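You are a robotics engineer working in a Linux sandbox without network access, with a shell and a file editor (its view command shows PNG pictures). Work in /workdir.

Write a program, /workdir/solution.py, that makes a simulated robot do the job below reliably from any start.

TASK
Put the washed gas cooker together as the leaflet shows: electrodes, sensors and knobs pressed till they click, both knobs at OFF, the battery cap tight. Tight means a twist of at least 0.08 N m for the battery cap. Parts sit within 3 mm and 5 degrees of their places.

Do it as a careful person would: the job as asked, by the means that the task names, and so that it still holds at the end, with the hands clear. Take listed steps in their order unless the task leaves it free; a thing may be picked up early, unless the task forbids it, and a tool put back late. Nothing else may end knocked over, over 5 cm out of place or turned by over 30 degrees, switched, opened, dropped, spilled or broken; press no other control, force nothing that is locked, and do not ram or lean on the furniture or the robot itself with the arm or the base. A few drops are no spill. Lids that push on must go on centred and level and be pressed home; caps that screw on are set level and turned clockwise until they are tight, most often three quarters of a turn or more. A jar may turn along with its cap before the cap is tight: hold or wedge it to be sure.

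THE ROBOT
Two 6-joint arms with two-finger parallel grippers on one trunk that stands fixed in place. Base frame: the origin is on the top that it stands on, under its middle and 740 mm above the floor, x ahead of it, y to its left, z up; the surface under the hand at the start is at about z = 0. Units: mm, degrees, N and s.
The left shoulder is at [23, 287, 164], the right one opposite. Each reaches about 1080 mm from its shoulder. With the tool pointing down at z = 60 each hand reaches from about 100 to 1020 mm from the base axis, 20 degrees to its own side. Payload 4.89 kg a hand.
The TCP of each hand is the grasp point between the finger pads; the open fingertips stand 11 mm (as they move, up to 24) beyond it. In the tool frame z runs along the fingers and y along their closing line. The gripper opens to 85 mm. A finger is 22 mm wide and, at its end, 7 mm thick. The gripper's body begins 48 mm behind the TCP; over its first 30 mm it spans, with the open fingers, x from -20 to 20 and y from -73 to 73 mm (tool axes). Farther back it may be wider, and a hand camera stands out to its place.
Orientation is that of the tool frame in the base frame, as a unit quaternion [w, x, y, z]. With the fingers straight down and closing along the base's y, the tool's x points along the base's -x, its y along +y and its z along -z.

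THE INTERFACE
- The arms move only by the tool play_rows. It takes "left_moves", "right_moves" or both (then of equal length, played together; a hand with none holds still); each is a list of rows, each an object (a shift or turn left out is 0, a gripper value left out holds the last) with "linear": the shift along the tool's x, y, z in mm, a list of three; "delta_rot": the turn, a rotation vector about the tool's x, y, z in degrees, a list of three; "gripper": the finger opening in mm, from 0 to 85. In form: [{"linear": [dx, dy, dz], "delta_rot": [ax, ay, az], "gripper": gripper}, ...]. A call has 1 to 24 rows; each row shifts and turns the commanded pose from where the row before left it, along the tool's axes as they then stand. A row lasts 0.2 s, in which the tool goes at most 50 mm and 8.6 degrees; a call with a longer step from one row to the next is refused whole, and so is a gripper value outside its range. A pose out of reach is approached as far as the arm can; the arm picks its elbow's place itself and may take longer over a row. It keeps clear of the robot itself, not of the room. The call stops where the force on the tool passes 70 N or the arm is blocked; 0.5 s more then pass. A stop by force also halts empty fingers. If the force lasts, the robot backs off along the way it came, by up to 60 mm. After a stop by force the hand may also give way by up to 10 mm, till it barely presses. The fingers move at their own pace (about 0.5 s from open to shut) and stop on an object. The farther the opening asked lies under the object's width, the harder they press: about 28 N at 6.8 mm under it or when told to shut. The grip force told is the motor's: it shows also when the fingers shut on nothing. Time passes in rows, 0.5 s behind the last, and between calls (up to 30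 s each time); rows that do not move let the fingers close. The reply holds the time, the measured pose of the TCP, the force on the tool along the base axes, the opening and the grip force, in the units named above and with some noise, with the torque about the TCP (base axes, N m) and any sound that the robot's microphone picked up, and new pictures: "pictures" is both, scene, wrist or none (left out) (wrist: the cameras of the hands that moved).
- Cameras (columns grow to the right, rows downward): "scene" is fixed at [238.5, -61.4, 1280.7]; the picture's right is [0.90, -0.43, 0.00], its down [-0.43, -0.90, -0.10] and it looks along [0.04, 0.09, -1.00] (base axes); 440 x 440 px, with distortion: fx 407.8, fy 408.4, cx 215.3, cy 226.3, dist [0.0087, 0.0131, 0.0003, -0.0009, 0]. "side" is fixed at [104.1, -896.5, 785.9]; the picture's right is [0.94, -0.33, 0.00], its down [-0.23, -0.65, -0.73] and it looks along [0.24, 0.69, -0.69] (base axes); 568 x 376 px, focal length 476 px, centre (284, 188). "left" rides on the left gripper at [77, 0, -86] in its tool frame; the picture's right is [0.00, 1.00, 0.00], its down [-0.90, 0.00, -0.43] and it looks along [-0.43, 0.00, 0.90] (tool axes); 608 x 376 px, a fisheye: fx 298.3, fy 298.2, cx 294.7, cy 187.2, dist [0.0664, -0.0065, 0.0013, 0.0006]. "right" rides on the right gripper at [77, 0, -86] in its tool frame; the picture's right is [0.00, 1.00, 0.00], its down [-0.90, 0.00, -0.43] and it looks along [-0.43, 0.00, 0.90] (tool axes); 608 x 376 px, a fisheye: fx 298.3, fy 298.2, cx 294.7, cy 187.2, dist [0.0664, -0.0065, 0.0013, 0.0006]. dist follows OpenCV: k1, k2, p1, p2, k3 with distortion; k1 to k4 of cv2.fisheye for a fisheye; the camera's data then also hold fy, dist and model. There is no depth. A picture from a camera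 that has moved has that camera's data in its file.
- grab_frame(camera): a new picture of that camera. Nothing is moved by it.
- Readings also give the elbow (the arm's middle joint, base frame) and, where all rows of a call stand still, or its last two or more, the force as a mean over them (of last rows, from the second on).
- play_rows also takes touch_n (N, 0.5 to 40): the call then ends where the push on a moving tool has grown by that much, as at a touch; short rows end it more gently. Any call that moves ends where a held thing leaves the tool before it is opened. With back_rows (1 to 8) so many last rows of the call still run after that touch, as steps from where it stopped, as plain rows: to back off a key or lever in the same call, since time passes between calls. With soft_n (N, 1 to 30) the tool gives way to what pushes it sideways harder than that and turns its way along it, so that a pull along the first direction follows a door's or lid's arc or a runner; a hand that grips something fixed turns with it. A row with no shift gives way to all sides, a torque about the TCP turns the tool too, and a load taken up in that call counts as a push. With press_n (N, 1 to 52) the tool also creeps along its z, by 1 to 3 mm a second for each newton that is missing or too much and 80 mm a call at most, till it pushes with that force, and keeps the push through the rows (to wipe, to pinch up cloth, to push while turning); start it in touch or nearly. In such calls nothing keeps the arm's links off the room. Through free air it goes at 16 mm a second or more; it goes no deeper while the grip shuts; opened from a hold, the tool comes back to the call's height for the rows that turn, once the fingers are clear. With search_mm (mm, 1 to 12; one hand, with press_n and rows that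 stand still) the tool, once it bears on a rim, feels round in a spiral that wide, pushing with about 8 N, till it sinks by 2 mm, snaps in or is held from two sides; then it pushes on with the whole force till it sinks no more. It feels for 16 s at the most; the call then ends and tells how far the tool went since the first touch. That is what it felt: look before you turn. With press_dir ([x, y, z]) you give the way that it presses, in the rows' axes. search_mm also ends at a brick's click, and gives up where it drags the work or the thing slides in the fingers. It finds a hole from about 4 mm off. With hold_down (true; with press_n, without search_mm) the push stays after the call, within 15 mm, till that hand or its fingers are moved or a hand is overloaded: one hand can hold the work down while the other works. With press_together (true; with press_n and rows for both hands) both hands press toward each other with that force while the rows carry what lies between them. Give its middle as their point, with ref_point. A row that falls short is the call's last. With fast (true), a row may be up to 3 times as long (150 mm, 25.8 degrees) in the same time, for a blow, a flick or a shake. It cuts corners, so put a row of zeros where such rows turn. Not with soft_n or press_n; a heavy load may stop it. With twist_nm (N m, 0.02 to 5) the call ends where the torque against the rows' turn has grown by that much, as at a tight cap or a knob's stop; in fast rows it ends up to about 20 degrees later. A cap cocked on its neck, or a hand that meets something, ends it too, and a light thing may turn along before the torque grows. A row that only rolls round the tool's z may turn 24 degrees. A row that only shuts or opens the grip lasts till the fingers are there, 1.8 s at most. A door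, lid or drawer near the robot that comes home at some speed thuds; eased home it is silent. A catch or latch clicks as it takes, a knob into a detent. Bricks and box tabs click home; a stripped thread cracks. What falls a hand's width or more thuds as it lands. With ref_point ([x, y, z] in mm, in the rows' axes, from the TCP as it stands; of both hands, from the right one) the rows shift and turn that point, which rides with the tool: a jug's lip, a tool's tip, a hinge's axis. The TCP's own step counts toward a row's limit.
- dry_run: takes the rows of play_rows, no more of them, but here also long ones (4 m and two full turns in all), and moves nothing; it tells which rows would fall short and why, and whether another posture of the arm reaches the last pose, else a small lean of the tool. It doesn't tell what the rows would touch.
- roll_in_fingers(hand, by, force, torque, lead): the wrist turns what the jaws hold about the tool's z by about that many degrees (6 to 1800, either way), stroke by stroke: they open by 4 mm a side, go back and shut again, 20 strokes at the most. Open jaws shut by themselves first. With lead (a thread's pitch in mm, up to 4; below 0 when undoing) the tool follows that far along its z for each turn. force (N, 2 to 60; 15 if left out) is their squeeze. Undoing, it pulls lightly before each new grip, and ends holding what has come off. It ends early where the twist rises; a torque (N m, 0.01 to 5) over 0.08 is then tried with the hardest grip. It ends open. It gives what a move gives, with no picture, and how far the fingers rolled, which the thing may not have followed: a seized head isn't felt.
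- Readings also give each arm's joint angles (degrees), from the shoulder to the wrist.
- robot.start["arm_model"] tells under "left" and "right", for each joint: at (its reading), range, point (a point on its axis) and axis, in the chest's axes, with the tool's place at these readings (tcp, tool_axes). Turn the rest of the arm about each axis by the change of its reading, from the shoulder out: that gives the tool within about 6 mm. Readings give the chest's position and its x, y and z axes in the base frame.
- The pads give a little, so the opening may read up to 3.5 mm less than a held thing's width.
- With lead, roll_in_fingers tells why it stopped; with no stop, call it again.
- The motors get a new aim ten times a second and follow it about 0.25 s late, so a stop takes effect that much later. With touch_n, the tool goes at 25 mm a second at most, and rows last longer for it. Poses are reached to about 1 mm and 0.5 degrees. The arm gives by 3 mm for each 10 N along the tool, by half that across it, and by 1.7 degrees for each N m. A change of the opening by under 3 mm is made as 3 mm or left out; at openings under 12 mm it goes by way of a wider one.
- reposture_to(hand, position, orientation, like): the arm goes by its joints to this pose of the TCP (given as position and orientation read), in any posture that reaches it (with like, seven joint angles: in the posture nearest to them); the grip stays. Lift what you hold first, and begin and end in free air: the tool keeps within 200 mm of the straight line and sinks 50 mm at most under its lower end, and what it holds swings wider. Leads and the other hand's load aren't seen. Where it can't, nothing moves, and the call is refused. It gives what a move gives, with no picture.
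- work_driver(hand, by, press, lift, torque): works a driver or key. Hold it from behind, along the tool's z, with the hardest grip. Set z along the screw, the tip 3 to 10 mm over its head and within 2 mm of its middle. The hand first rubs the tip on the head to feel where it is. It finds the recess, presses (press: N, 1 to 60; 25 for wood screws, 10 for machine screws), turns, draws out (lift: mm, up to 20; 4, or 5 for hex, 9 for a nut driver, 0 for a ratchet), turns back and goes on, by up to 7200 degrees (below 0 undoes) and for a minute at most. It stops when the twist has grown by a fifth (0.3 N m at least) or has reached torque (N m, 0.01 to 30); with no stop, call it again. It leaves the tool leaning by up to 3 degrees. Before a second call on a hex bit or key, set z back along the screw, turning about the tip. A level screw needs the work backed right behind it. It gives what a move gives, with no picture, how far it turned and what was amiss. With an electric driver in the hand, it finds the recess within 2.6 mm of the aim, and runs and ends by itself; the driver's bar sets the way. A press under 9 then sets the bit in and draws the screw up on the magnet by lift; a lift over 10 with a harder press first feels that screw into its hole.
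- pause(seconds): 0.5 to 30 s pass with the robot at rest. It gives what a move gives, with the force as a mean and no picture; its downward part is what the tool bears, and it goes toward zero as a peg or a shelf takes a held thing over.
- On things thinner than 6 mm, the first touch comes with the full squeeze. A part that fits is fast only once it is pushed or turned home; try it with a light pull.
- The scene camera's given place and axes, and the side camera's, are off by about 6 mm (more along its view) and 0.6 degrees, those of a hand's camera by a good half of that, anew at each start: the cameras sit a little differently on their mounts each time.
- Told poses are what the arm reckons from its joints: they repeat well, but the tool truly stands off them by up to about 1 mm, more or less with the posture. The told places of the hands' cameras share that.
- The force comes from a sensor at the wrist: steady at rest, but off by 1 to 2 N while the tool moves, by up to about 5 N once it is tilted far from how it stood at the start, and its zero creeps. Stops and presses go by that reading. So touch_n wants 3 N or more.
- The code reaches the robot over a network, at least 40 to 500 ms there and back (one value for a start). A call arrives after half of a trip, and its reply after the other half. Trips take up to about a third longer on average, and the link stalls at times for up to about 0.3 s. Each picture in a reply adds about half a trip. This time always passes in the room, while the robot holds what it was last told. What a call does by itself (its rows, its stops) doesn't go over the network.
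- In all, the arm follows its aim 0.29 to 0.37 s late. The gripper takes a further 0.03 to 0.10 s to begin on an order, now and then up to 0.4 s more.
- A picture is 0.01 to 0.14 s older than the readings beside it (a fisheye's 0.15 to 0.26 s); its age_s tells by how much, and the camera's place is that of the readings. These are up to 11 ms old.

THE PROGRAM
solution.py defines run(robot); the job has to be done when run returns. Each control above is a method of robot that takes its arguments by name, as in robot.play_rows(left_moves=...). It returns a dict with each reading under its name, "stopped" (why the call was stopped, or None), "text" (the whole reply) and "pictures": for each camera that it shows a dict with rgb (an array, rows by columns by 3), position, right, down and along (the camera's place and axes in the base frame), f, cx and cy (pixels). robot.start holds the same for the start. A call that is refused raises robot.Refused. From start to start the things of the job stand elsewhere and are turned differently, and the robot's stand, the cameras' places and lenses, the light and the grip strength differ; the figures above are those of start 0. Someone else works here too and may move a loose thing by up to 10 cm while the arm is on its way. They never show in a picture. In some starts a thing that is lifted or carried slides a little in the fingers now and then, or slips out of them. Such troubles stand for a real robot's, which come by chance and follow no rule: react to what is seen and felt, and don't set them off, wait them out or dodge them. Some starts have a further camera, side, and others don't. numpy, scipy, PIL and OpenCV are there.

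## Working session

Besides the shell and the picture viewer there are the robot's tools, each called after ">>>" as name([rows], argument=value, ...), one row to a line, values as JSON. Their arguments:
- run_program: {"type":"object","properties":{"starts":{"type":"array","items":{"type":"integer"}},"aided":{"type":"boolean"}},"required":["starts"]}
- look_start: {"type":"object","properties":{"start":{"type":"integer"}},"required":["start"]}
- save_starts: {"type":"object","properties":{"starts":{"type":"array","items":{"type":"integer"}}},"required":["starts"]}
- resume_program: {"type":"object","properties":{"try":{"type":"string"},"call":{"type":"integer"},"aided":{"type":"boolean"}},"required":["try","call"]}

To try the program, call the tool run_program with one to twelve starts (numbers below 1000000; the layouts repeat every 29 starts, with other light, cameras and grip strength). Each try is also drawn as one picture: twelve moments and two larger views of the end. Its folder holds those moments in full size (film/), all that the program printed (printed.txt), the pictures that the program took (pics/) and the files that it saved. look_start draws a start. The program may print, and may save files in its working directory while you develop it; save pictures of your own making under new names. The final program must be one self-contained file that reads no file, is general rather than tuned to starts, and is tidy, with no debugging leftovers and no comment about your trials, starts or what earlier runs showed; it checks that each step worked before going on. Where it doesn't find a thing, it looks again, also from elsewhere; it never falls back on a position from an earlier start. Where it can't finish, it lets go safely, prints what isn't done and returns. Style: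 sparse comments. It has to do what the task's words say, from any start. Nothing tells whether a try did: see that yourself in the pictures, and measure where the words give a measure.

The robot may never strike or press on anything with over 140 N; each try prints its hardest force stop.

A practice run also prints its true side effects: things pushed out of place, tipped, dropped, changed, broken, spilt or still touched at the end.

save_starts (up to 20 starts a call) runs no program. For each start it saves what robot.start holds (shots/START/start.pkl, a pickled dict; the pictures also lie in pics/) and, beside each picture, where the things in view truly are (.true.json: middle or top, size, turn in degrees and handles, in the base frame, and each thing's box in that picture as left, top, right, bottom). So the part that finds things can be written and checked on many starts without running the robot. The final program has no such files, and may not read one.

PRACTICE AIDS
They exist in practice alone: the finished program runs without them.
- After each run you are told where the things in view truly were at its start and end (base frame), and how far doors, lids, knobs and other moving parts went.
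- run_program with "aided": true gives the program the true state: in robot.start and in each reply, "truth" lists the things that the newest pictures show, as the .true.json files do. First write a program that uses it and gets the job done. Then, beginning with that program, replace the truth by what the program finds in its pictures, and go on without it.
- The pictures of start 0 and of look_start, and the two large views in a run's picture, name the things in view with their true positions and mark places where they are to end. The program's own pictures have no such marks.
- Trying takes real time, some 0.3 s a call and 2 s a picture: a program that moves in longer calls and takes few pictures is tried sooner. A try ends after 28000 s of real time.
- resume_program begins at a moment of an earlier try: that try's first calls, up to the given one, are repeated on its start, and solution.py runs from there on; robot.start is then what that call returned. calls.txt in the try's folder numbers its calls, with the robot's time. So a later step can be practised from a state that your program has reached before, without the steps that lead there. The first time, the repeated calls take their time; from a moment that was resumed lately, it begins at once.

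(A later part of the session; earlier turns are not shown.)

>>> run_program(starts=[17,18,19,20,21,22,23,24,25,26,27,28])

```text
start 17: the program ran to its end; ended at 1308 s after 347 calls; force stops 0; side effects: none; picture: runs/021_start17/film.png
truly, at the start (base frame, mm): gas cooker body middle [446.0, 200.0, 43.0], turned -90.0 degrees; large spill ring middle [228.0, 530.0, 8.0], turned 6.0 degrees; large burner head middle [227.0, -336.0, 10.0], turned 159.0 degrees; large flame ring middle [335.0, 729.0, 6.0], turned 89.0 degrees; large burner cap middle [282.0, -200.0, 7.0], turned -76.0 degrees; pan support middle [589.0, 534.0, 30.0], turned -112.0 degrees; knob bezel middle [245.0, 388.0, 4.0], turned 17.0 degrees; small spill ring middle [423.0, -167.0, 8.0], turned -71.0 degrees; small burner head middle [178.0, 687.0, 10.0], turned 91.0 degrees; small flame ring middle [128.0, -72.0, 6.0], turned 152.0 degrees; small burner cap middle [426.0, 567.0, 7.0], turned -174.0 degrees; pan support middle [615.0, -160.0, 30.0], turned 92.0 degrees; knob bezel middle [253.0, -106.0, 4.0], turned -40.0 degrees; ignition battery middle [285.0, 230.0, 25.0], turned 24.0 degrees; white spark electrode middle [213.0, 318.0, 5.0], turned 57.0 degrees; copper flame sensor middle [180.0, 161.0, 5.0], turned 37.0 degrees
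truly, at the end (base frame, mm): gas cooker body middle [446.0, 200.0, 43.0], turned -90.0 degrees; large spill ring middle [477.0, 302.0, 70.0], turned -99.0 degrees; large burner head middle [477.0, 303.0, 78.0], turned -96.0 degrees; large flame ring middle [476.0, 302.0, 89.0], turned 28.0 degrees; large burner cap middle [476.0, 302.0, 96.0], turned -16.0 degrees; pan support middle [478.0, 303.0, 92.0], turned -180.0 degrees; knob bezel middle [354.0, 97.0, 66.0], turned 17.0 degrees; small spill ring middle [477.0, 96.0, 70.0], turned -56.0 degrees; small burner head middle [477.0, 96.0, 78.0], turned 1.0 degrees; small flame ring middle [477.0, 97.0, 89.0], turned -148.0 degrees; small burner cap middle [477.0, 97.0, 96.0], turned 140.0 degrees; pan support middle [477.0, 96.0, 92.0], turned 90.0 degrees; knob bezel middle [355.0, 303.0, 66.0], turned 20.0 degrees; ignition battery middle [354.0, 200.0, 57.0], turned 10.0 degrees; white spark electrode middle [499.0, 119.0, 86.0], turned 94.0 degrees; copper flame sensor middle [504.0, 276.0, 86.0], turned 68.0 degrees
seated 20 retries 5 drops 0 0 skipped []

start 18: the program ran to its end; ended at 1086 s after 353 calls; force stops 0; side effects: none; picture: runs/021_start18/film.png
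truly, at the start (base frame, mm): gas cooker body middle [461.0, 219.0, 43.0], turned -89.0 degrees; large spill ring middle [331.0, 556.0, 8.0], turned -95.0 degrees; large burner head middle [159.0, -168.0, 10.0], turned 49.0 degrees; large flame ring middle [251.0, 739.0, 6.0], turned -125.0 degrees; large burner cap middle [316.0, -321.0, 7.0], turned -62.0 degrees; pan support middle [578.0, 567.0, 30.0], turned -72.0 degrees; knob bezel middle [115.0, 151.0, 4.0], turned -95.0 degrees; small spill ring middle [385.0, -190.0, 8.0], turned 15.0 degrees; small burner head middle [168.0, 645.0, 10.0], turned 92.0 degrees; small flame ring middle [158.0, -28.0, 6.0], turned -175.0 degrees; small burner cap middle [366.0, 666.0, 7.0], turned -86.0 degrees; pan support middle [599.0, -183.0, 30.0], turned 89.0 degrees; knob bezel middle [258.0, -205.0, 4.0], turned -167.0 degrees; ignition battery middle [178.0, 167.0, 25.0], turned -73.0 degrees; white spark electrode middle [264.0, 339.0, 5.0], turned -24.0 degrees; copper flame sensor middle [280.0, 124.0, 5.0], turned -117.0 degrees
truly, at the end (base frame, mm): gas cooker body middle [461.0, 219.0, 43.0], turned -89.0 degrees; large spill ring middle [490.0, 323.0, 70.0], turned 170.0 degrees; large burner head middle [490.0, 323.0, 78.0], turned 141.0 degrees; large flame ring middle [491.0, 323.0, 89.0], turned 160.0 degrees; large burner cap middle [491.0, 323.0, 96.0], turned 14.0 degrees; pan support middle [490.0, 323.0, 92.0], turned -89.0 degrees; knob bezel middle [367.0, 321.0, 66.0], turned -64.0 degrees; small spill ring middle [494.0, 116.0, 70.0], turned 30.0 degrees; small burner head middle [493.0, 117.0, 78.0], turned 3.0 degrees; small flame ring middle [494.0, 116.0, 89.0], turned -114.0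 degrees; small burner cap middle [494.0, 116.0, 96.0], turned -145.0 degrees; pan support middle [493.0, 116.0, 92.0], turned 91.0 degrees; knob bezel middle [371.0, 114.0, 66.0], turned -106.0 degrees; ignition battery middle [369.0, 218.0, 57.0], turned -51.0 degrees; white spark electrode middle [516.0, 351.0, 86.0], turned 119.0 degrees; gas knob middle [370.0, 115.0, 83.0], turned -89.0 degrees
seated 20 retries 7 drops 2 0 skipped []

start 19: the program ran to its end; ended at 2078 s after 596 calls; force stops 0; side effects: none; picture: runs/021_start19/film.png
truly, at the start (base frame, mm): gas cooker body middle [444.0, -3.0, 43.0], turned -89.0 degrees; large spill ring middle [350.0, 315.0, 8.0], turned -164.0 degrees; large burner head middle [350.0, -521.0, 10.0], turned 32.0 degrees; large flame ring middle [197.0, 443.0, 6.0], turned -2.0 degrees; large burner cap middle [477.0, -418.0, 7.0], turned 19.0 degrees; pan support middle [632.0, 318.0, 30.0], turned -168.0 degrees; knob bezel middle [184.0, 227.0, 4.0], turned 22.0 degrees; small spill ring middle [319.0, -342.0, 8.0], turned -93.0 degrees; small burner head middle [313.0, 460.0, 10.0], turned -96.0 degrees; small flame ring middle [195.0, -281.0, 6.0], turned -156.0 degrees; small burner cap middle [548.0, 480.0, 7.0], turned 81.0 degrees; pan support middle [666.0, -351.0, 30.0], turned -94.0 degrees; knob bezel middle [116.0, 36.0, 4.0], turned -33.0 degrees; ignition battery middle [258.0, -128.0, 25.0], turned 168.0 degrees; white spark electrode middle [278.0, 35.0, 5.0], turned 94.0 degrees; copper flame sensor middle [184.0, -46.0, 5.0], turned 73.0 degrees
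truly, at the end (base frame, mm): gas cooker body middle [444.0, -3.0, 43.0], turned -89.0 degrees; large spill ring middle [473.0, 101.0, 70.0], turned -163.0 degrees; large burner head middle [473.0, 101.0, 78.0], turned 128.0 degrees; large flame ring middle [473.0, 101.0, 89.0], turned 28.0 degrees; large burner cap middle [474.0, 100.0, 96.0], turned 31.0 degrees; pan support middle [474.0, 101.0, 92.0], turned -179.0 degrees; knob bezel middle [355.0, -107.0, 66.0], turned -72.0 degrees; small spill ring middle [478.0, -104.0, 70.0], turned -62.0 degrees; small burner head middle [478.0, -105.0, 78.0], turned -140.0 degrees; small flame ring middle [479.0, -105.0, 89.0], turned 175.0 degrees; small burner cap middle [479.0, -106.0, 96.0], turned 112.0 degrees; pan support middle [479.0, -105.0, 92.0], turned -89.0 degrees; knob bezel middle [351.0, 99.0, 66.0], turned -62.0 degrees; ignition battery middle [223.0, -181.0, 7.0], turned -104.0 degrees; gas knob middle [136.0, 145.0, 12.0], turned 120.0 degrees; white spark electrode middle [500.0, -82.0, 86.0], turned 115.0 degrees
seated 16 retries 30 drops 4 0 skipped []

start 20: the program ran to its end; ended at 1183 s after 340 calls; force stops 0; side effects: none; picture: runs/021_start20/film.png
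truly, at the start (base frame, mm): gas cooker body middle [455.0, 204.0, 43.0], turned -90.0 degrees; large spill ring middle [385.0, 527.0, 8.0], turned 165.0 degrees; large burner head middle [75.0, -161.0, 10.0], turned 65.0 degrees; large flame ring middle [87.0, 650.0, 6.0], turned -12.0 degrees; large burner cap middle [496.0, -274.0, 7.0], turned -94.0 degrees; pan support middle [635.0, 561.0, 30.0], turned -48.0 degrees; knob bezel middle [175.0, 276.0, 4.0], turned 152.0 degrees; small spill ring middle [242.0, -135.0, 8.0], turned 118.0 degrees; small burner head middle [214.0, 600.0, 10.0], turned 19.0 degrees; small flame ring middle [189.0, -273.0, 6.0], turned 160.0 degrees; small burner cap middle [334.0, 715.0, 7.0], turned -166.0 degrees; pan support middle [501.0, -120.0, 30.0], turned -99.0 degrees; knob bezel middle [163.0, -6.0, 4.0], turned -90.0 degrees; ignition battery middle [271.0, 233.0, 29.0], turned -89.0 degrees; white spark electrode middle [177.0, 291.0, 13.0], turned -179.0 degrees; copper flame sensor middle [192.0, 152.0, 5.0], turned -138.0 degrees
truly, at the end (base frame, mm): gas cooker body middle [455.0, 204.0, 43.0], turned -90.0 degrees; large spill ring middle [485.0, 307.0, 70.0], turned 91.0 degrees; large burner head middle [486.0, 307.0, 78.0], turned -172.0 degrees; large flame ring middle [486.0, 307.0, 89.0], turned -133.0 degrees; large burner cap middle [486.0, 308.0, 96.0], turned 10.0 degrees; pan support middle [486.0, 307.0, 92.0], turned -89.0 degrees; knob bezel middle [364.0, 100.0, 66.0], turned -163.0 degrees; small spill ring middle [487.0, 101.0, 70.0], turned -178.0 degrees; small burner head middle [487.0, 101.0, 78.0], turned -56.0 degrees; small flame ring middle [486.0, 101.0, 89.0], turned 129.0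 degrees; small burner cap middle [487.0, 100.0, 96.0], turned 134.0 degrees; pan support middle [486.0, 101.0, 92.0], turned -89.0 degrees; knob bezel middle [363.0, 307.0, 66.0], turned -27.0 degrees; ignition battery middle [363.0, 204.0, 57.0], turned -89.0 degrees; white spark electrode middle [509.0, 123.0, 86.0], turned 100.0 degrees; copper flame sensor middle [509.0, 79.0, 86.0], turned -77.0 degrees
seated 20 retries 6 drops 2 0 skipped []

start 21: the program ran to its end; ended at 1043 s after 337 calls; force stops 0; side effects: none; picture: runs/021_start21/film.png
truly, at the start (base frame, mm): gas cooker body middle [446.0, 100.0, 43.0], turned -90.0 degrees; large spill ring middle [393.0, 474.0, 8.0], turned -78.0 degrees; large burner head middle [193.0, -98.0, 10.0], turned 158.0 degrees; large flame ring middle [257.0, 485.0, 6.0], turned 167.0 degrees; large burner cap middle [188.0, -263.0, 7.0], turned -100.0 degrees; pan support middle [572.0, 447.0, 30.0], turned 100.0 degrees; knob bezel middle [190.0, 369.0, 4.0], turned 43.0 degrees; small spill ring middle [365.0, -210.0, 8.0], turned -162.0 degrees; small burner head middle [279.0, 620.0, 10.0], turned 11.0 degrees; small flame ring middle [408.0, -427.0, 6.0], turned 172.0 degrees; small burner cap middle [441.0, 609.0, 7.0], turned -117.0 degrees; pan support middle [540.0, -218.0, 30.0], turned -94.0 degrees; knob bezel middle [117.0, 80.0, 4.0], turned -35.0 degrees; ignition battery middle [203.0, 11.0, 25.0], turned 6.0 degrees; white spark electrode middle [227.0, 152.0, 4.0], turned 125.0 degrees; copper flame sensor middle [198.0, 68.0, 5.0], turned 22.0 degrees
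truly, at the end (base frame, mm): gas cooker body middle [446.0, 100.0, 43.0], turned -90.0 degrees; large spill ring middle [478.0, 204.0, 70.0], turned -138.0 degrees; large burner head middle [477.0, 203.0, 78.0], turned -143.0 degrees; large flame ring middle [477.0, 203.0, 89.0], turned 123.0 degrees; large burner cap middle [478.0, 203.0, 96.0], turned -131.0 degrees; pan support middle [478.0, 203.0, 92.0], turned 90.0 degrees; knob bezel middle [353.0, -3.0, 66.0], turned -62.0 degrees; small spill ring middle [478.0, -3.0, 70.0], turned -102.0 degrees; small burner head middle [477.0, -3.0, 78.0], turned -66.0 degrees; small flame ring middle [478.0, -3.0, 89.0], turned -156.0 degrees; small burner cap middle [478.0, -4.0, 96.0], turned -161.0 degrees; pan support middle [477.0, -3.0, 92.0], turned -90.0 degrees; knob bezel middle [355.0, 203.0, 66.0], turned 39.0 degrees; ignition battery middle [354.0, 100.0, 57.0], turned 35.0 degrees; copper flame sensor middle [504.0, 176.0, 86.0], turned -87.0 degrees; gas knob middle [354.0, -3.0, 83.0], turned -91.0 degrees
seated 20 retries 7 drops 1 0 skipped []

start 22: the program ran to its end; ended at 1217 s after 381 calls; force stops 0; side effects: none; picture: runs/021_start22/film.png
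truly, at the start (base frame, mm): gas cooker body middle [460.0, -117.0, 43.0], turned -90.0 degrees; large spill ring middle [161.0, 210.0, 8.0], turned 127.0 degrees; large burner head middle [298.0, -562.0, 10.0], turned 55.0 degrees; large flame ring middle [387.0, 413.0, 6.0], turned -141.0 degrees; large burner cap middle [501.0, -463.0, 7.0], turned -116.0 degrees; pan support middle [582.0, 238.0, 30.0], turned -91.0 degrees; knob bezel middle [131.0, 25.0, 4.0], turned 121.0 degrees; small spill ring middle [263.0, -434.0, 8.0], turned -160.0 degrees; small burner head middle [399.0, 272.0, 10.0], turned 119.0 degrees; small flame ring middle [159.0, -554.0, 6.0], turned 60.0 degrees; small burner cap middle [562.0, 413.0, 7.0], turned -6.0 degrees; pan support middle [677.0, -462.0, 30.0], turned 44.0 degrees; knob bezel middle [110.0, -193.0, 4.0], turned -60.0 degrees; ignition battery middle [149.0, -69.0, 25.0], turned 113.0 degrees; white spark electrode middle [277.0, -7.0, 5.0], turned 74.0 degrees; copper flame sensor middle [286.0, -108.0, 5.0], turned -120.0 degrees
truly, at the end (base frame, mm): gas cooker body middle [460.0, -117.0, 43.0], turned -90.0 degrees; large spill ring middle [491.0, -15.0, 70.0], turned 96.0 degrees; large burner head middle [492.0, -14.0, 78.0], turned 115.0 degrees; large flame ring middle [492.0, -14.0, 89.0], turned 159.0 degrees; large burner cap middle [493.0, -14.0, 96.0], turned -91.0 degrees; pan support middle [492.0, -220.0, 92.0], turned -90.0 degrees; knob bezel middle [367.0, -218.0, 66.0], turned 75.0 degrees; small spill ring middle [489.0, -220.0, 70.0], turned 141.0 degrees; small burner head middle [491.0, -220.0, 78.0], turned 58.0 degrees; small flame ring middle [491.0, -220.0, 89.0], turned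 103.0 degrees; small burner cap middle [492.0, -220.0, 96.0], turned -50.0 degrees; pan support middle [492.0, -14.0, 92.0], turned 90.0 degrees; knob bezel middle [368.0, -13.0, 66.0], turned -74.0 degrees; ignition battery middle [368.0, -116.0, 57.0], turned 84.0 degrees; white spark electrode middle [513.0, -198.0, 86.0], turned 88.0 degrees; copper flame sensor middle [513.0, -242.0, 86.0], turned 124.0 degrees
seated 20 retries 9 drops 1 0 skipped []

start 23: the program ran to its end; ended at 1014 s after 339 calls; force stops 0; side effects: none; picture: runs/021_start23/film.png
truly, at the start (base frame, mm): gas cooker body middle [453.0, 14.0, 43.0], turned -92.0 degrees; large spill ring middle [222.0, 356.0, 8.0], turned 170.0 degrees; large burner head middle [244.0, -453.0, 10.0], turned -5.0 degrees; large flame ring middle [446.0, 339.0, 6.0], turned 179.0 degrees; large burner cap middle [403.0, -534.0, 7.0], turned -84.0 degrees; pan support middle [589.0, 402.0, 30.0], turned -169.0 degrees; knob bezel middle [152.0, 122.0, 4.0], turned 153.0 degrees; small spill ring middle [360.0, -298.0, 8.0], turned -68.0 degrees; small burner head middle [286.0, 537.0, 10.0], turned 132.0 degrees; small flame ring middle [238.0, -237.0, 6.0], turned 50.0 degrees; small burner cap middle [358.0, 471.0, 7.0], turned -176.0 degrees; pan support middle [608.0, -356.0, 30.0], turned -102.0 degrees; knob bezel middle [144.0, -283.0, 4.0], turned 4.0 degrees; ignition battery middle [133.0, 8.0, 25.0], turned -36.0 degrees; white spark electrode middle [149.0, 143.0, 13.0], turned 66.0 degrees; copper flame sensor middle [272.0, -19.0, 5.0], turned 63.0 degrees
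truly, at the end (base frame, mm): gas cooker body middle [453.0, 14.0, 43.0], turned -92.0 degrees; large spill ring middle [487.0, 116.0, 70.0], turned 63.0 degrees; large burner head middle [488.0, 116.0, 78.0], turned 127.0 degrees; large flame ring middle [488.0, 116.0, 89.0], turned 161.0 degrees; large burner cap middle [488.0, 116.0, 96.0], turned 79.0 degrees; pan support middle [488.0, 116.0, 92.0], turned 178.0 degrees; knob bezel middle [365.0, 121.0, 66.0], turned 136.0 degrees; small spill ring middle [479.0, -91.0, 70.0], turned -25.0 degrees; small burner head middle [479.0, -90.0, 78.0], turned 99.0 degrees; small flame ring middle [479.0, -90.0, 89.0], turned 32.0 degrees; small burner cap middle [480.0, -91.0, 96.0], turned 151.0 degrees; pan support middle [480.0, -91.0, 92.0], turned -92.0 degrees; knob bezel middle [356.0, -85.0, 66.0], turned 106.0 degrees; ignition battery middle [361.0, 18.0, 57.0], turned -38.0 degrees; white spark electrode middle [503.0, -69.0, 86.0], turned 62.0 degrees; copper flame sensor middle [501.0, -113.0, 86.0], turned -115.0 degrees
seated 20 retries 8 drops 0 0 skipped []

start 24: the program ran to its end; ended at 1108 s after 336 calls; force stops 0; side effects: none; picture: runs/021_start24/film.png
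truly, at the start (base frame, mm): gas cooker body middle [455.0, 24.0, 43.0], turned -93.0 degrees; large spill ring middle [306.0, 333.0, 8.0], turned 92.0 degrees; large burner head middle [181.0, -374.0, 10.0], turned 83.0 degrees; large flame ring middle [179.0, 356.0, 6.0], turned 118.0 degrees; large burner cap middle [365.0, -429.0, 7.0], turned -73.0 degrees; pan support middle [644.0, 393.0, 30.0], turned 80.0 degrees; knob bezel middle [41.0, 102.0, 4.0], turned 35.0 degrees; small spill ring middle [309.0, -282.0, 8.0], turned -100.0 degrees; small burner head middle [247.0, 151.0, 10.0], turned -114.0 degrees; small flame ring middle [529.0, -543.0, 6.0], turned -89.0 degrees; small burner cap middle [439.0, 285.0, 7.0], turned -109.0 degrees; pan support middle [570.0, -362.0, 30.0], turned -54.0 degrees; knob bezel middle [119.0, -163.0, 4.0], turned -48.0 degrees; ignition battery middle [160.0, -21.0, 25.0], turned -163.0 degrees; white spark electrode middle [276.0, 29.0, 5.0], turned -91.0 degrees; copper flame sensor middle [226.0, -183.0, 5.0], turned 121.0 degrees
truly, at the end (base frame, mm): gas cooker body middle [455.0, 24.0, 43.0], turned -93.0 degrees; large spill ring middle [490.0, 125.0, 70.0], turned 60.0 degrees; large burner head middle [491.0, 126.0, 78.0], turned -130.0 degrees; large flame ring middle [492.0, 126.0, 89.0], turned 161.0 degrees; large burner cap middle [492.0, 126.0, 96.0], turned -45.0 degrees; pan support middle [481.0, -81.0, 92.0], turned 88.0 degrees; knob bezel middle [369.0, 131.0, 66.0], turned 92.0 degrees; small spill ring middle [483.0, -80.0, 70.0], turned -58.0 degrees; small burner head middle [481.0, -80.0, 78.0], turned -176.0 degrees; small flame ring middle [482.0, -80.0, 89.0], turned 163.0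 degrees; small burner cap middle [483.0, -80.0, 96.0], turned 173.0 degrees; pan support middle [492.0, 126.0, 92.0], turned -93.0 degrees; knob bezel middle [358.0, -74.0, 66.0], turned -66.0 degrees; ignition battery middle [363.0, 29.0, 57.0], turned 180.0 degrees; copper flame sensor middle [517.0, 97.0, 86.0], turned -54.0 degrees; gas knob middle [368.0, 131.0, 83.0], turned -92.0 degrees
seated 20 retries 5 drops 0 0 skipped []

start 25: the program ran to its end; ended at 1298 s after 373 calls; force stops 0; side effects: none; picture: runs/021_start25/film.png
truly, at the start (base frame, mm): gas cooker body middle [449.0, -45.0, 43.0], turned -89.0 degrees; large spill ring middle [339.0, 291.0, 8.0], turned -105.0 degrees; large burner head middle [311.0, -528.0, 10.0], turned -161.0 degrees; large flame ring middle [254.0, 439.0, 6.0], turned 178.0 degrees; large burner cap middle [416.0, -514.0, 7.0], turned -90.0 degrees; pan support middle [598.0, 302.0, 30.0], turned 158.0 degrees; knob bezel middle [64.0, 263.0, 4.0], turned -136.0 degrees; small spill ring middle [344.0, -372.0, 8.0], turned -15.0 degrees; small burner head middle [123.0, 173.0, 10.0], turned 103.0 degrees; small flame ring middle [224.0, -446.0, 6.0], turned -68.0 degrees; small burner cap middle [371.0, 432.0, 7.0], turned 123.0 degrees; pan support middle [589.0, -403.0, 30.0], turned -43.0 degrees; knob bezel middle [98.0, -191.0, 4.0], turned 94.0 degrees; ignition battery middle [285.0, -23.0, 25.0], turned -75.0 degrees; white spark electrode middle [173.0, -27.0, 5.0], turned 106.0 degrees; copper flame sensor middle [155.0, -69.0, 5.0], turned -158.0 degrees
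truly, at the end (base frame, mm): gas cooker body middle [449.0, -45.0, 43.0], turned -89.0 degrees; large spill ring middle [478.0, 58.0, 70.0], turned -129.0 degrees; large burner head middle [479.0, 58.0, 78.0], turned -56.0 degrees; large flame ring middle [479.0, 58.0, 89.0], turned 179.0 degrees; large burner cap middle [480.0, 57.0, 96.0], turned -60.0 degrees; pan support middle [481.0, -149.0, 92.0], turned 91.0 degrees; knob bezel middle [357.0, -149.0, 66.0], turned 90.0 degrees; small spill ring middle [482.0, -148.0, 70.0], turned 15.0 degrees; small burner head middle [481.0, -148.0, 78.0], turned 116.0 degrees; small flame ring middle [481.0, -148.0, 89.0], turned -82.0 degrees; small burner cap middle [482.0, -148.0, 96.0], turned 63.0 degrees; pan support middle [479.0, 59.0, 92.0], turned 0.0 degrees; knob bezel middle [356.0, 57.0, 66.0], turned 80.0 degrees; ignition battery middle [357.0, -46.0, 57.0], turned -123.0 degrees; copper flame sensor middle [506.0, 31.0, 86.0], turned 50.0 degrees; gas knob middle [356.0, 57.0, 83.0], turned -84.0 degrees
seated 20 retries 8 drops 2 0 skipped []

start 26: the program ran to its end; ended at 1104 s after 343 calls; force stops 0; side effects: none; picture: runs/021_start26/film.png
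truly, at the start (base frame, mm): gas cooker body middle [448.0, 124.0, 43.0], turned -90.0 degrees; large spill ring middle [307.0, 425.0, 8.0], turned 8.0 degrees; large burner head middle [198.0, -395.0, 10.0], turned 32.0 degrees; large flame ring middle [410.0, 563.0, 6.0], turned 98.0 degrees; large burner cap middle [464.0, -423.0, 7.0], turned -88.0 degrees; pan support middle [591.0, 464.0, 30.0], turned 76.0 degrees; knob bezel middle [183.0, 430.0, 4.0], turned -2.0 degrees; small spill ring middle [383.0, -202.0, 8.0], turned -115.0 degrees; small burner head middle [16.0, 280.0, 10.0], turned -33.0 degrees; small flame ring middle [369.0, -378.0, 6.0], turned 25.0 degrees; small burner cap middle [264.0, 548.0, 7.0], turned -87.0 degrees; pan support middle [612.0, -247.0, 30.0], turned -154.0 degrees; knob bezel middle [163.0, -224.0, 4.0], turned -20.0 degrees; ignition battery middle [167.0, 38.0, 25.0], turned -95.0 degrees; white spark electrode middle [220.0, 224.0, 5.0], turned -79.0 degrees; copper flame sensor middle [276.0, -22.0, 5.0], turned -91.0 degrees
truly, at the end (base frame, mm): gas cooker body middle [447.0, 124.0, 43.0], turned -90.0 degrees; large spill ring middle [478.0, 227.0, 70.0], turned -97.0 degrees; large burner head middle [478.0, 227.0, 78.0], turned -164.0 degrees; large flame ring middle [478.0, 227.0, 89.0], turned 54.0 degrees; large burner cap middle [479.0, 227.0, 96.0], turned -12.0 degrees; pan support middle [478.0, 228.0, 92.0], turned 90.0 degrees; knob bezel middle [356.0, 20.0, 66.0], turned -150.0 degrees; small spill ring middle [479.0, 21.0, 70.0], turned -114.0 degrees; small burner head middle [480.0, 21.0, 78.0], turned -96.0 degrees; small flame ring middle [480.0, 21.0, 89.0], turned 85.0 degrees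; small burner cap middle [480.0, 21.0, 96.0], turned -148.0 degrees; pan support middle [480.0, 21.0, 92.0], turned -89.0 degrees; knob bezel middle [355.0, 227.0, 66.0], turned -20.0 degrees; ignition battery middle [356.0, 124.0, 57.0], turned -65.0 degrees; white spark electrode middle [505.0, 254.0, 86.0], turned 86.0 degrees; copper flame sensor middle [502.0, -1.0, 86.0], turned 133.0 degrees
seated 20 retries 5 drops 0 0 skipped []

start 27: the program ran to its end; ended at 1186 s after 353 calls; force stops 0; side effects: none; picture: runs/021_start27/film.png
truly, at the start (base frame, mm): gas cooker body middle [449.0, 213.0, 43.0], turned -91.0 degrees; large spill ring middle [377.0, 529.0, 8.0], turned -75.0 degrees; large burner head middle [141.0, -259.0, 10.0], turned -140.0 degrees; large flame ring middle [295.0, 715.0, 6.0], turned 51.0 degrees; large burner cap middle [402.0, -232.0, 7.0], turned 69.0 degrees; pan support middle [601.0, 628.0, 30.0], turned -94.0 degrees; knob bezel middle [120.0, 534.0, 4.0], turned -163.0 degrees; small spill ring middle [323.0, -100.0, 8.0], turned -72.0 degrees; small burner head middle [54.0, 237.0, 10.0], turned -118.0 degrees; small flame ring middle [303.0, -339.0, 6.0], turned 88.0 degrees; small burner cap middle [468.0, 680.0, 7.0], turned 11.0 degrees; pan support middle [569.0, -110.0, 30.0], turned 173.0 degrees; knob bezel middle [197.0, -151.0, 4.0], turned -136.0 degrees; ignition battery middle [275.0, 278.0, 25.0], turned -58.0 degrees; white spark electrode middle [213.0, 325.0, 5.0], turned -74.0 degrees; copper flame sensor middle [169.0, 171.0, 5.0], turned 75.0 degrees
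truly, at the end (base frame, mm): gas cooker body middle [448.0, 213.0, 43.0], turned -91.0 degrees; large spill ring middle [481.0, 316.0, 70.0], turned -167.0 degrees; large burner head middle [482.0, 316.0, 78.0], turned -20.0 degrees; large flame ring middle [482.0, 316.0, 89.0], turned -25.0 degrees; large burner cap middle [483.0, 315.0, 96.0], turned 113.0 degrees; pan support middle [482.0, 316.0, 92.0], turned -91.0 degrees; knob bezel middle [354.0, 113.0, 66.0], turned 5.0 degrees; small spill ring middle [478.0, 109.0, 70.0], turned -58.0 degrees; small burner head middle [478.0, 110.0, 78.0], turned -30.0 degrees; small flame ring middle [478.0, 110.0, 89.0], turned 102.0 degrees; small burner cap middle [479.0, 109.0, 96.0], turned -20.0 degrees; pan support middle [478.0, 109.0, 92.0], turned 179.0 degrees; knob bezel middle [358.0, 318.0, 66.0], turned -78.0 degrees; ignition battery middle [357.0, 216.0, 57.0], turned -74.0 degrees; white spark electrode middle [509.0, 342.0, 86.0], turned 94.0 degrees; copper flame sensor middle [508.0, 288.0, 86.0], turned -80.0 degrees
seated 20 retries 6 drops 1 0 skipped []

start 28: the program ran to its end; ended at 1694 s after 415 calls; force stops 0; side effects: none; picture: runs/021_start28/film.png
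truly, at the start (base frame, mm): gas cooker body middle [448.0, -81.0, 43.0], turned -92.0 degrees; large spill ring middle [318.0, 257.0, 8.0], turned -75.0 degrees; large burner head middle [272.0, -471.0, 10.0], turned -101.0 degrees; large flame ring middle [522.0, 224.0, 6.0], turned 146.0 degrees; large burner cap middle [380.0, -538.0, 7.0], turned -42.0 degrees; pan support middle [507.0, 381.0, 30.0], turned -98.0 degrees; knob bezel middle [193.0, 181.0, 4.0], turned 1.0 degrees; small spill ring middle [402.0, -392.0, 8.0], turned 92.0 degrees; small burner head middle [126.0, 285.0, 10.0], turned -93.0 degrees; small flame ring middle [399.0, -629.0, 6.0], turned 88.0 degrees; small burner cap middle [333.0, 454.0, 7.0], turned 160.0 degrees; pan support middle [622.0, -464.0, 30.0], turned -60.0 degrees; knob bezel middle [190.0, -409.0, 4.0], turned 99.0 degrees; ignition battery middle [141.0, -133.0, 25.0], turned -54.0 degrees; white spark electrode middle [260.0, 75.0, 5.0], turned 59.0 degrees; copper flame sensor middle [239.0, -139.0, 26.0], turned -89.0 degrees
truly, at the end (base frame, mm): gas cooker body middle [448.0, -81.0, 43.0], turned -92.0 degrees; large spill ring middle [484.0, 21.0, 70.0], turned 179.0 degrees; large burner head middle [482.0, 21.0, 78.0], turned 48.0 degrees; large flame ring middle [483.0, 21.0, 89.0], turned 160.0 degrees; large burner cap middle [483.0, 21.0, 96.0], turned 1.0 degrees; pan support middle [476.0, -185.0, 92.0], turned 178.0 degrees; knob bezel middle [360.0, 26.0, 66.0], turned -61.0 degrees; small spill ring middle [475.0, -186.0, 70.0], turned 121.0 degrees; small burner head middle [475.0, -185.0, 78.0], turned 130.0 degrees; small flame ring middle [476.0, -185.0, 89.0], turned 101.0 degrees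; small burner cap middle [476.0, -185.0, 96.0], turned -172.0 degrees; pan support middle [483.0, 21.0, 92.0], turned -2.0 degrees; knob bezel middle [353.0, -180.0, 66.0], turned -99.0 degrees; ignition battery middle [356.0, -78.0, 57.0], turned -71.0 degrees; white spark electrode middle [498.0, -163.0, 86.0], turned 76.0 degrees; copper flame sensor middle [497.0, -208.0, 86.0], turned -78.0 degrees
seated 20 retries 6 drops 0 0 skipped []
```

```bash
cd /workdir && python3 dev/story.py '021_start19' | head -120; wc -l src/*.py
```

```text
##### 021_start19
0 senso #34: Dl DROP | ex(181,-44,4 t90 0.66) Dl ok
5 ring #153: Dl pr-5.5 ok
8 ring #189: Dl pr6.7 sp6.8 pr6.3 sp5.7 pr5.2 sp4.5 <it does not go home> | sd Dl ok
15 bezel #303: Dl DROP | ex(340,-14,97 t100 0.18) COMB(351,2,81 t138 0.14) COMB COMB(186,227,4 t0 0.69) Dl ok ex(355,-107,65 t6 0.59) | Dl/t6 ok
16 batte #361: Dl DROP | ex(264,-122,7 t90 0.5) COMB(264,-122,7 t90 0.51) COMB(300,-24,28 t90 0.33) Sl look0.25 srch! ex(264,-122,7 t90 0.58) | Sl look0.23 sd | Dl | Sl look0.37 sd | Dl look0.35 | Sl look0.41 sd | Dl look0.36 | Sl look0.36 sd | Dl look0.33 | Sl look0.36 sd | Dl look0.37 | Sl look0.36 sd | Dl look0.36 | Sl look0.39 sd | Dl look0.37 | Sl look0.39 sd | Dl look0.38 | Sl look0.35 sd | Dl look0.35 | Sl look0.38 sd | Dl l
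    93 src/a_geom.py
   197 src/b_arm.py
   206 src/c_view.py
   460 src/d_parts.py
   193 src/e_find.py
   149 src/f_hand.py
    92 src/g_bench.py
   205 src/h_scout.py
   211 src/hh_track.py
   157 src/i_plan.py
   344 src/j_job.py
  2307 total
```

```bash
cd /workdir && cat src/j_job.py
```

```text
# ---------------------------------------------------------------- the job

class Job:
    def __init__(self, robot):
        self.bench = Bench(robot)
        self.scout, self.planner = Tracker(self.bench), Planner(self.bench)
        self.plan, self.balked = None, False

    def assemble(self):
        self.scout.get_bearings()
        for seat in self.bench.seats:
            self.fill(seat)

    def fill(self, seat):
        for attempt in range(24):
            self.bench.robot.mark(self, seat, attempt)  #D
            try:
                self.recover()
                if self.confirm(seat):
                    return
                self.plan = self.choose(seat)
                if self.look_closely():
                    self.take()
                    self.put(seat) if self.plan.direct else self.set_down()
            except (Trouble, self.bench.robot.Refused) as trouble:
                print(f'{seat.kind.name}: {trouble}')
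            if self.scout.fruitless >= 3:
                break
        raise Trouble(f'the {seat.kind.name} could not be fitted')

    def confirm(self, seat):
        """Whether a part sits in the seat as it should; one that has not clicked yet is pushed home first."""
        goal = self.bench.cooker @ seat.pose
        for thing in self.bench.loose:
            if thing.kind is seat.kind and thing.sits_at(goal):
                if thing.kind.clicks and not thing.fast and not thing.pushed:
                    self.push_home(thing)
                if thing.fast or not (thing.kind.clicks or thing.kind is BATTERY_CAP):
                    thing.pose, thing.seated, seat.thing = goal, True, thing
                    return True
        return False

    def leave(self):
        """Puts down what the hands hold and takes them out of the way."""
        with suppress(Trouble, self.bench.robot.Refused):
            self.recover()
        for hand in self.bench.hands if self.bench.cooker is not None else ():
            with suppress(Trouble, self.bench.robot.Refused):
                self.bench.park(hand)

    def choose(self, seat):
        """Plans for the handiest part of the seat's kind; one that has strayed onto the cooker comes first."""
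        bench, planner = self.bench, self.planner
        goal = bench.cooker @ seat.pose
        things = [thing for thing in bench.loose if thing.kind is seat.kind]
        if not things:
            self.scout.search_everywhere(seat.kind)
            raise Trouble('it had to be sought')
        things = [thing for thing in things if bench.over_cooker(thing.middle)] or things
        right_way_up = [thing for thing in things if not thing.overturned]
        plans = list(filter(None, (planner.direct(thing, goal) for thing in right_way_up if not thing.perched)))
        if all(plan.cost > 36 for plan in plans):
            plans += filter(None, (planner.by_way_of_table(thing, goal) for thing in right_way_up))
        for way in planner.turning_over, planner.clearing:
            plans = plans or list(filter(None, map(way, things)))
        if not plans:
            self.scout.seek_again(things[0], mistaken=True)
            raise Trouble('there is no room to grip it')
        plan = min(plans, key=lambda plan: plan.cost + 12 * (not plan.direct)).adopt()
        print('  plan', 'direct' if plan.direct else 'shift', plan.hand.side, np.round(plan.thing.middle), 'tilt', round(tilt_of(plan.thing.pose)), round(plan.hold.cost, 1), round(plan.hold.width), plan.hold.back, np.round(rotvec_of(plan.start @ plan.hold.pose)), round(plan.cost, 1), np.round(plan.end[:3, 3]), round(tilt_of(plan.end)))  #D
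        return plan

    def recover(self):
        """Empties the hands after a step that failed."""
        for hand in self.bench.hands:
            thing = hand.held
            if thing and hand.lost:
                thing.pose = hand.wake @ hand.in_hand
                hand.carry(None)
                print('  LOST at', np.round(thing.middle))  #D
                hand.straight(shift(z=np.clip(150 - hand.aim[2, 3], 1, 40)) @ hand.aim)
                self.scout.hunt(thing)
            elif thing:
                self.plan.end = self.planner.somewhere(self.plan)
                self.set_down()

    # ------------------------------------------------------------ taking a part

    def look_closely(self):
        """Measures where the part is and leaves the open hand before it; tells whether the plan still holds."""
        thing, hand, hold = self.plan.thing, self.plan.hand, self.plan.hold
        kind, back = thing.kind, hold.pose @ shift(z=-hold.back)
        self.bench.park(hand.other)
        view = thing.lying and self.scout.look_down_on(hand, thing.middle, thing.pose @ back)
        view = view or self.bench.travel(hand, thing.pose @ back, hold.opening, look=True)
        view = view if self.bench.over_cooker(thing.middle, 20) else self.scout.of_table(view)
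        if thing.lying:
            T, met = self.scout.spot(thing, view)
        else:
            T, met, _ = refine([view], thing.edges, thing.pose, (3, 3, 0, 0, 0, 10 * (kind is PAN_SUPPORT)),
                               (8, 5, 3, 2, 1.5, 1.5))
        if kind is KNOB and self.plan.direct:
            T, seen = line_up_knob(view, T)
            print('  line', round(seen, 2))  #D
            met *= seen > 0.4
        print('  look', np.round(T[:3, 3], 1), np.round(gap(T, thing.pose), 1), met and round(met, 2), np.round(judge.last[0], 2) if thing.lying else '', thing.doubted)  #D
        if (met or 0) > (0.3 if thing.lying else 0.4):
            thing.pose = T
        elif not thing.doubted:
            self.scout.seek_again(thing)
            for other in self.bench.loose:
                other.doubted |= other.kind is kind and norm(other.middle - thing.middle) < 4
            return False
        if gap(thing.pose, self.plan.start)[1] > 15 or np.isinf(self.planner.ease(hand, thing, hold, [thing.pose])[0]):
            return False
        if thing.lying:
            self.bench.travel(hand, thing.pose @ back, hold.opening)
        return True

    def take(self):
        thing, hand, hold = self.plan.thing, self.plan.hand, self.plan.hold
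        G = thing.pose @ hold.pose
        self.reach_down(G)
        hand.grip(0)
        print('  shut', np.round((inverse(G) @ hand.pose)[:3, 3], 1), hand.force, hand.width)  #D
        hand.carry(thing, shift(*-(inverse(G) @ hand.pose)[:3, 3] * [1, 0, 1]) @ inverse(hold.carrying.pose))
        if hand.lost:
            self.let_go()
            self.scout.seek_again(thing, mistaken=True)
            raise Trouble('it is not in the hand')
        height, weight = hand.pose[2, 3], hand.force[2]
        hanging, resting = (apply(T, thing.kind.corners())[:, 2].min() for T in (hand.pose @ hand.in_hand, thing.pose))
        hand.straight(shift(z=50 + max(resting - hanging - 15, 0)) @ hand.aim, 5, touch_n=10)
        print('  lifted', hand.force, hand.width, round(hand.pose[2, 3] - height))  #D
        if hand.lost:
            raise Trouble('it slipped out of the fingers')
        thing.fast = hand.pose[2, 3] < height + 10 and hand.force[2] < weight - 5
        if thing.fast:
            self.let_go()
            raise Trouble('it holds fast where it is')

    def reach_down(self, G):
        thing, hand, hold = self.plan.thing, self.plan.hand, self.plan.hold
        if thing.lying:
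            hand.straight(shift(z=14) @ G, 12)
            hand.play(line(hand.aim, shift(z=-1 if thing.perched else -4) @ G, 1.2), touch_n=3)
        else:
            hand.straight(G @ shift(z=-min(thing.kind.shape.height + 8, 30, hold.back)))
            hand.play(line(hand.aim, G, 5), touch_n=5)
        print('  at', np.round((inverse(G) @ hand.pose)[:3, 3], 1), hand.force)  #D
        if gap(G, hand.pose)[0] > 4.5:
            hand.straight(G @ shift(z=-hold.back))
            self.scout.seek_again(thing, mistaken=True)
            raise Trouble('the fingers met something')
        growth = fingertip(hold.width) - fingertip(hold.opening)
        if thing.lying and growth > 0.8:
            hand.play([hand.aim @ shift(z=-growth)])

    def let_go(self, **options):
        hand, hold = self.plan.hand, self.plan.hold
        hand.carry(None)
        hand.grip(hold.carrying.opening)
        return hand.straight(hand.aim @ shift(z=-hold.back), **options)

    def check_hold(self, view):
        """Measures how the part sits in the fingers: it may have slid down in them."""
        hand, kind = self.plan.hand, self.plan.thing.kind
        if hand.lost:
            raise Trouble('it slipped out of the fingers')
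        T = hand.pose @ hand.in_hand
        if isinstance(kind, SpillRing):
            return self.check_hang(view)
        firm, met, _ = refine([view], kind.edges, T, (1.5, 0.5, 0.5, 0, 0, 0) if kind in PINS else (
            0.8, 0.8, 0.5, 0, 0, 2 * (kind is PAN_SUPPORT)))
        slid, met_slid = max((refine([view], kind.edges, shift(z=-drop) @ T, (0.5, 0.5, 1.5, 0, 0, 0))[:2]
                              for drop in (3, 6)), key=lambda found: found[1])
        print('  in hand', np.round((inverse(T) @ firm)[:3, 3], 1), round(met, 2), 'slid', np.round((inverse(T) @ slid)[:3, 3], 1), round(met_slid, 2), hand.width)  #D
        if met_slid > met + 0.15 and slid[2, 3] < T[2, 3] - 1.5:
            firm, met = slid, met_slid
        if met > 0.4:
            hand.in_hand = inverse(hand.pose) @ firm

    def check_hang(self, view):
        """A spill ring may droop; it swings level again when it is set down."""
        hand, kind = self.plan.hand, self.plan.thing.kind
        pivot = shift(z=fingertip(5) - 5)

        def pose_of(x):
            return hand.pose @ pivot @ frame(x[:3], x[3:]) @ inverse(pivot) @ hand.in_hand

        x, met, _ = max((fit([view], kind.edges, pose_of, (0, 0, slid, droop, 0, 0), (1, 0.4, 2, 6, 4, 3))
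                         for slid in (0, 4) for droop in (-5, 0, 5)), key=lambda found: found[1])
        print('  hang', np.round(x, 1), round(met, 2), hand.width)  #D
        if met > 0.45:
            hand.in_hand = shift(*x[:3]) @ hand.in_hand

    def set_down(self):
        hand, thing = self.plan.hand, self.plan.thing
        P = self.plan.end @ inverse(hand.in_hand)
        self.bench.travel(hand, shift(z=45) @ P)
        if not hand.lost:
            hand.straight(shift(z=thing.kind.shape.radius * thing.lying + 10) @ P, 12)
            hand.play(line(hand.aim, shift(z=-3) @ P, 1.5), touch_n=3)
        print('  set down', np.round((hand.pose - P)[:3, 3], 1), hand.force, hand.width)  #D
        if hand.lost:
            raise Trouble('it slipped out of the fingers')
        was_askew = thing.perched and not thing.lying
        thing.pose, thing.doubted = self.plan.end, False
        self.let_go()
        if was_askew or thing.perched:
            self.scout.hunt(thing)

    # ------------------------------------------------------------ fitting a part

    def local_cooker(self, view):
        """The cooker's pose as this hand sees it from here; it may have shifted under a push."""
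        bench = self.bench
        view = view.without(*[apply(t.pose, piece) for t in bench.things if t.seated for piece in t.kind.pieces()])
        C, met, seen = refine([view], cooker_edges, bench.cooker, (1, 1, 0.5, 0.05, 0.05, 0.2), (3, 2, 1.5, 1.5))
        print('  cooker', np.round((C - bench.cooker)[:3, 3], 1), np.round(rotvec_of(inverse(bench.cooker) @ C), 2), round(met, 2), round(seen, 2))  #D
        if met < 0.5:
            wide, better, _ = refine([view], cooker_edges, bench.cooker, (5, 5, 0, 0, 0, 2), (12, 8, 5, 3, 2, 1.5, 1.5))
            C = wide if better > met + 0.15 else C
        if gap(C, bench.cooker)[0] > 2.5:
            bench.move_cooker(upright(*C[:2, 3], bench.cooker[2, 3], heading_of(C[:3, 0])))
            print('  COOKER MOVED')  #D
        return C

    def put(self, seat):
        bench, hand, kind, thing = self.bench, self.plan.hand, seat.kind, self.plan.thing
        place = inverse(bench.cooker) @ self.plan.end
        for _ in range(3):
            view = bench.travel(hand, shift(z=kind.entry + 22) @ bench.cooker @ place @ inverse(hand.in_hand), look=True)
            self.check_hold(view)
            C = self.local_cooker(view.without(*[apply(hand.pose @ hand.in_hand, piece) for piece in kind.pieces()]))
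            if self.lower(C @ place):
                break
            hand.straight(shift(z=kind.entry + 15) @ hand.aim, 6)
        else:
            raise Trouble('it does not go home')
        thing.fast, thing.pushed = hand.clicked or kind is BATTERY_CAP, False
        view = hand.view(self.let_go(rest=2, pictures='wrist'))
        C = self.local_cooker(view)
        T, met, _ = refine([view], kind.edges, C @ place, (1, 1, 1, 0, 0, 3 * (kind is PAN_SUPPORT)))
        _, met_askew, _ = refine([view], kind.edges, C @ place, (2, 2, 2, 6, 6, 0))
        D = inverse(C @ place) @ (line_up_knob(view, T)[0] if kind is KNOB else T)  #D
        print('  seated', np.round(D[:3, 3], 1), np.round(rotvec_of(D), 1), round(met, 2), round(met_askew, 2))  #D
        thing.pose = bench.cooker @ place
        looks_right = met > max(0.6 if kind is PAN_SUPPORT else 0.45, met_askew - 0.18)
        if not thing.fast and (self.balked or not looks_right or not Thing(kind, T).sits_at(C @ place)):
            self.scout.hunt(thing, keep=True)

    def lower(self, goal):
        """Lowers the held part into its seat and presses it; tells whether it is in."""
        hand, kind = self.plan.hand, self.plan.thing.kind

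        def short():
            if hand.lost:
                raise Trouble('it slipped out of the fingers')
            return (hand.pose @ hand.in_hand)[2, 3] - goal[2, 3]

        def say(what): print('  ' + what, np.round((hand.pose @ hand.in_hand - goal)[:3, 3], 1), hand.force, hand.width, hand.clicked)  #D
        P = goal @ inverse(hand.in_hand)
        hand.exactly(shift(z=kind.entry + 4) @ P, step=10)
        hand.clicked = self.balked = False
        hand.play(line(hand.aim, shift(z=-4) @ P, 2 if kind.entry < 20 else 4), touch_n=4)
        say('down')  #D
        if short() > 3 and kind in PINS:
            hand.press(kind.push, search_mm=4)
        else:
            hand.press(kind.push)
        say('pressed')  #D
        allowed = 8.5 if kind is BATTERY_CAP else 3
        if kind.clicks and hand.clicked:
            return True
        if kind in PINS:
            return short() < 5.5 and self.seen_at(goal)
        self.balked = short() > allowed
        if self.balked:
            self.check_hold(hand.view())
        if short() > allowed:
            hand.press(max(kind.push, 9), search_mm=3)
            say('searched')  #D
        return short() < allowed and (kind is not BATTERY_CAP or self.screw())

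    def seen_at(self, goal):
        """A pin may slide up in the fingers beside its hole, so the hand's height alone does not tell."""
        hand, kind = self.plan.hand, self.plan.thing.kind
        T, met, _ = refine([hand.view()], kind.edges, shift(z=1) @ goal, (1, 1, 1, 2, 2, 0))
        print('  seen at', np.round((T - goal)[:3, 3], 1), round(met, 2))  #D
        return met > 0.35 and Thing(kind, T).sits_at(goal)

    def push_home(self, thing):
        """Presses on a part's top with the end of one of the shut fingers until it clicks."""
        thing.pushed = True
        top = shift(z=thing.kind.shape.height)
        holds = [Hold(top @ facing(0, lean) @ shift(y=3.5 * (thing.kind in PINS), z=-fingertip(0)), 0, 0, abs(lean))
                 for lean in (0, 8, -8)]
        for plan in self.planner.picks(thing, None, holds, 1):
            hand = plan.hand
            self.bench.park(hand.other)
            view = self.bench.travel(hand, shift(z=30) @ plan.start @ plan.hold.pose, 0, look=True)
            place = inverse(self.bench.cooker) @ plan.start @ plan.hold.pose
            P = self.local_cooker(view) @ place
            hand.exactly(shift(z=8) @ P, step=10)
            hand.clicked = False
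            hand.play(line(hand.aim, shift(z=-4) @ P, 1.5), touch_n=4)
            print('  on top', np.round((hand.pose - P)[:3, 3], 1), hand.force)  #D
            for force in (32, 45):
                if not hand.clicked:
                    hand.press(force)
                    print('  pushed', np.round((hand.pose - P)[:3, 3], 1), hand.force, hand.clicked)  #D
            thing.fast = hand.clicked
            hand.straight(shift(z=35) @ hand.pose, 12)

    def screw(self):
        """Turns the cap until it is tight; one that jams early sits askew, and is undone again."""
        hand, turned = self.plan.hand, 0
        for _ in range(6):
            reply = hand.roll(by=720, torque=0.18, lead=1.5)
            print('  rolled', np.round(hand.pose[2, 3], 1), reply.get('fingers rolled'), reply['stopped'])  #D
            turned += abs(reply['fingers rolled'])
            if reply['stopped'] and abs(reply['fingers rolled']) < 15:
                if turned > 270:
                    return True
                break
        hand.roll(by=-min(turned + 360, 1800), torque=0.6, lead=-1.5)
        hand.grip(0)
        return False


def run(robot):
    robot = Spy(robot)  #D
    job = Job(robot)
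    robot.attach(job)  #D
    try:
        job.assemble()
    except (Trouble, robot.Refused) as trouble:
        left = [seat.kind.name for seat in job.bench.seats if not seat.thing]
        print(f'Stopped, as {trouble}. Not fitted: {", ".join(left)}.')
    job.leave()
    robot.finish(job)  #D
```

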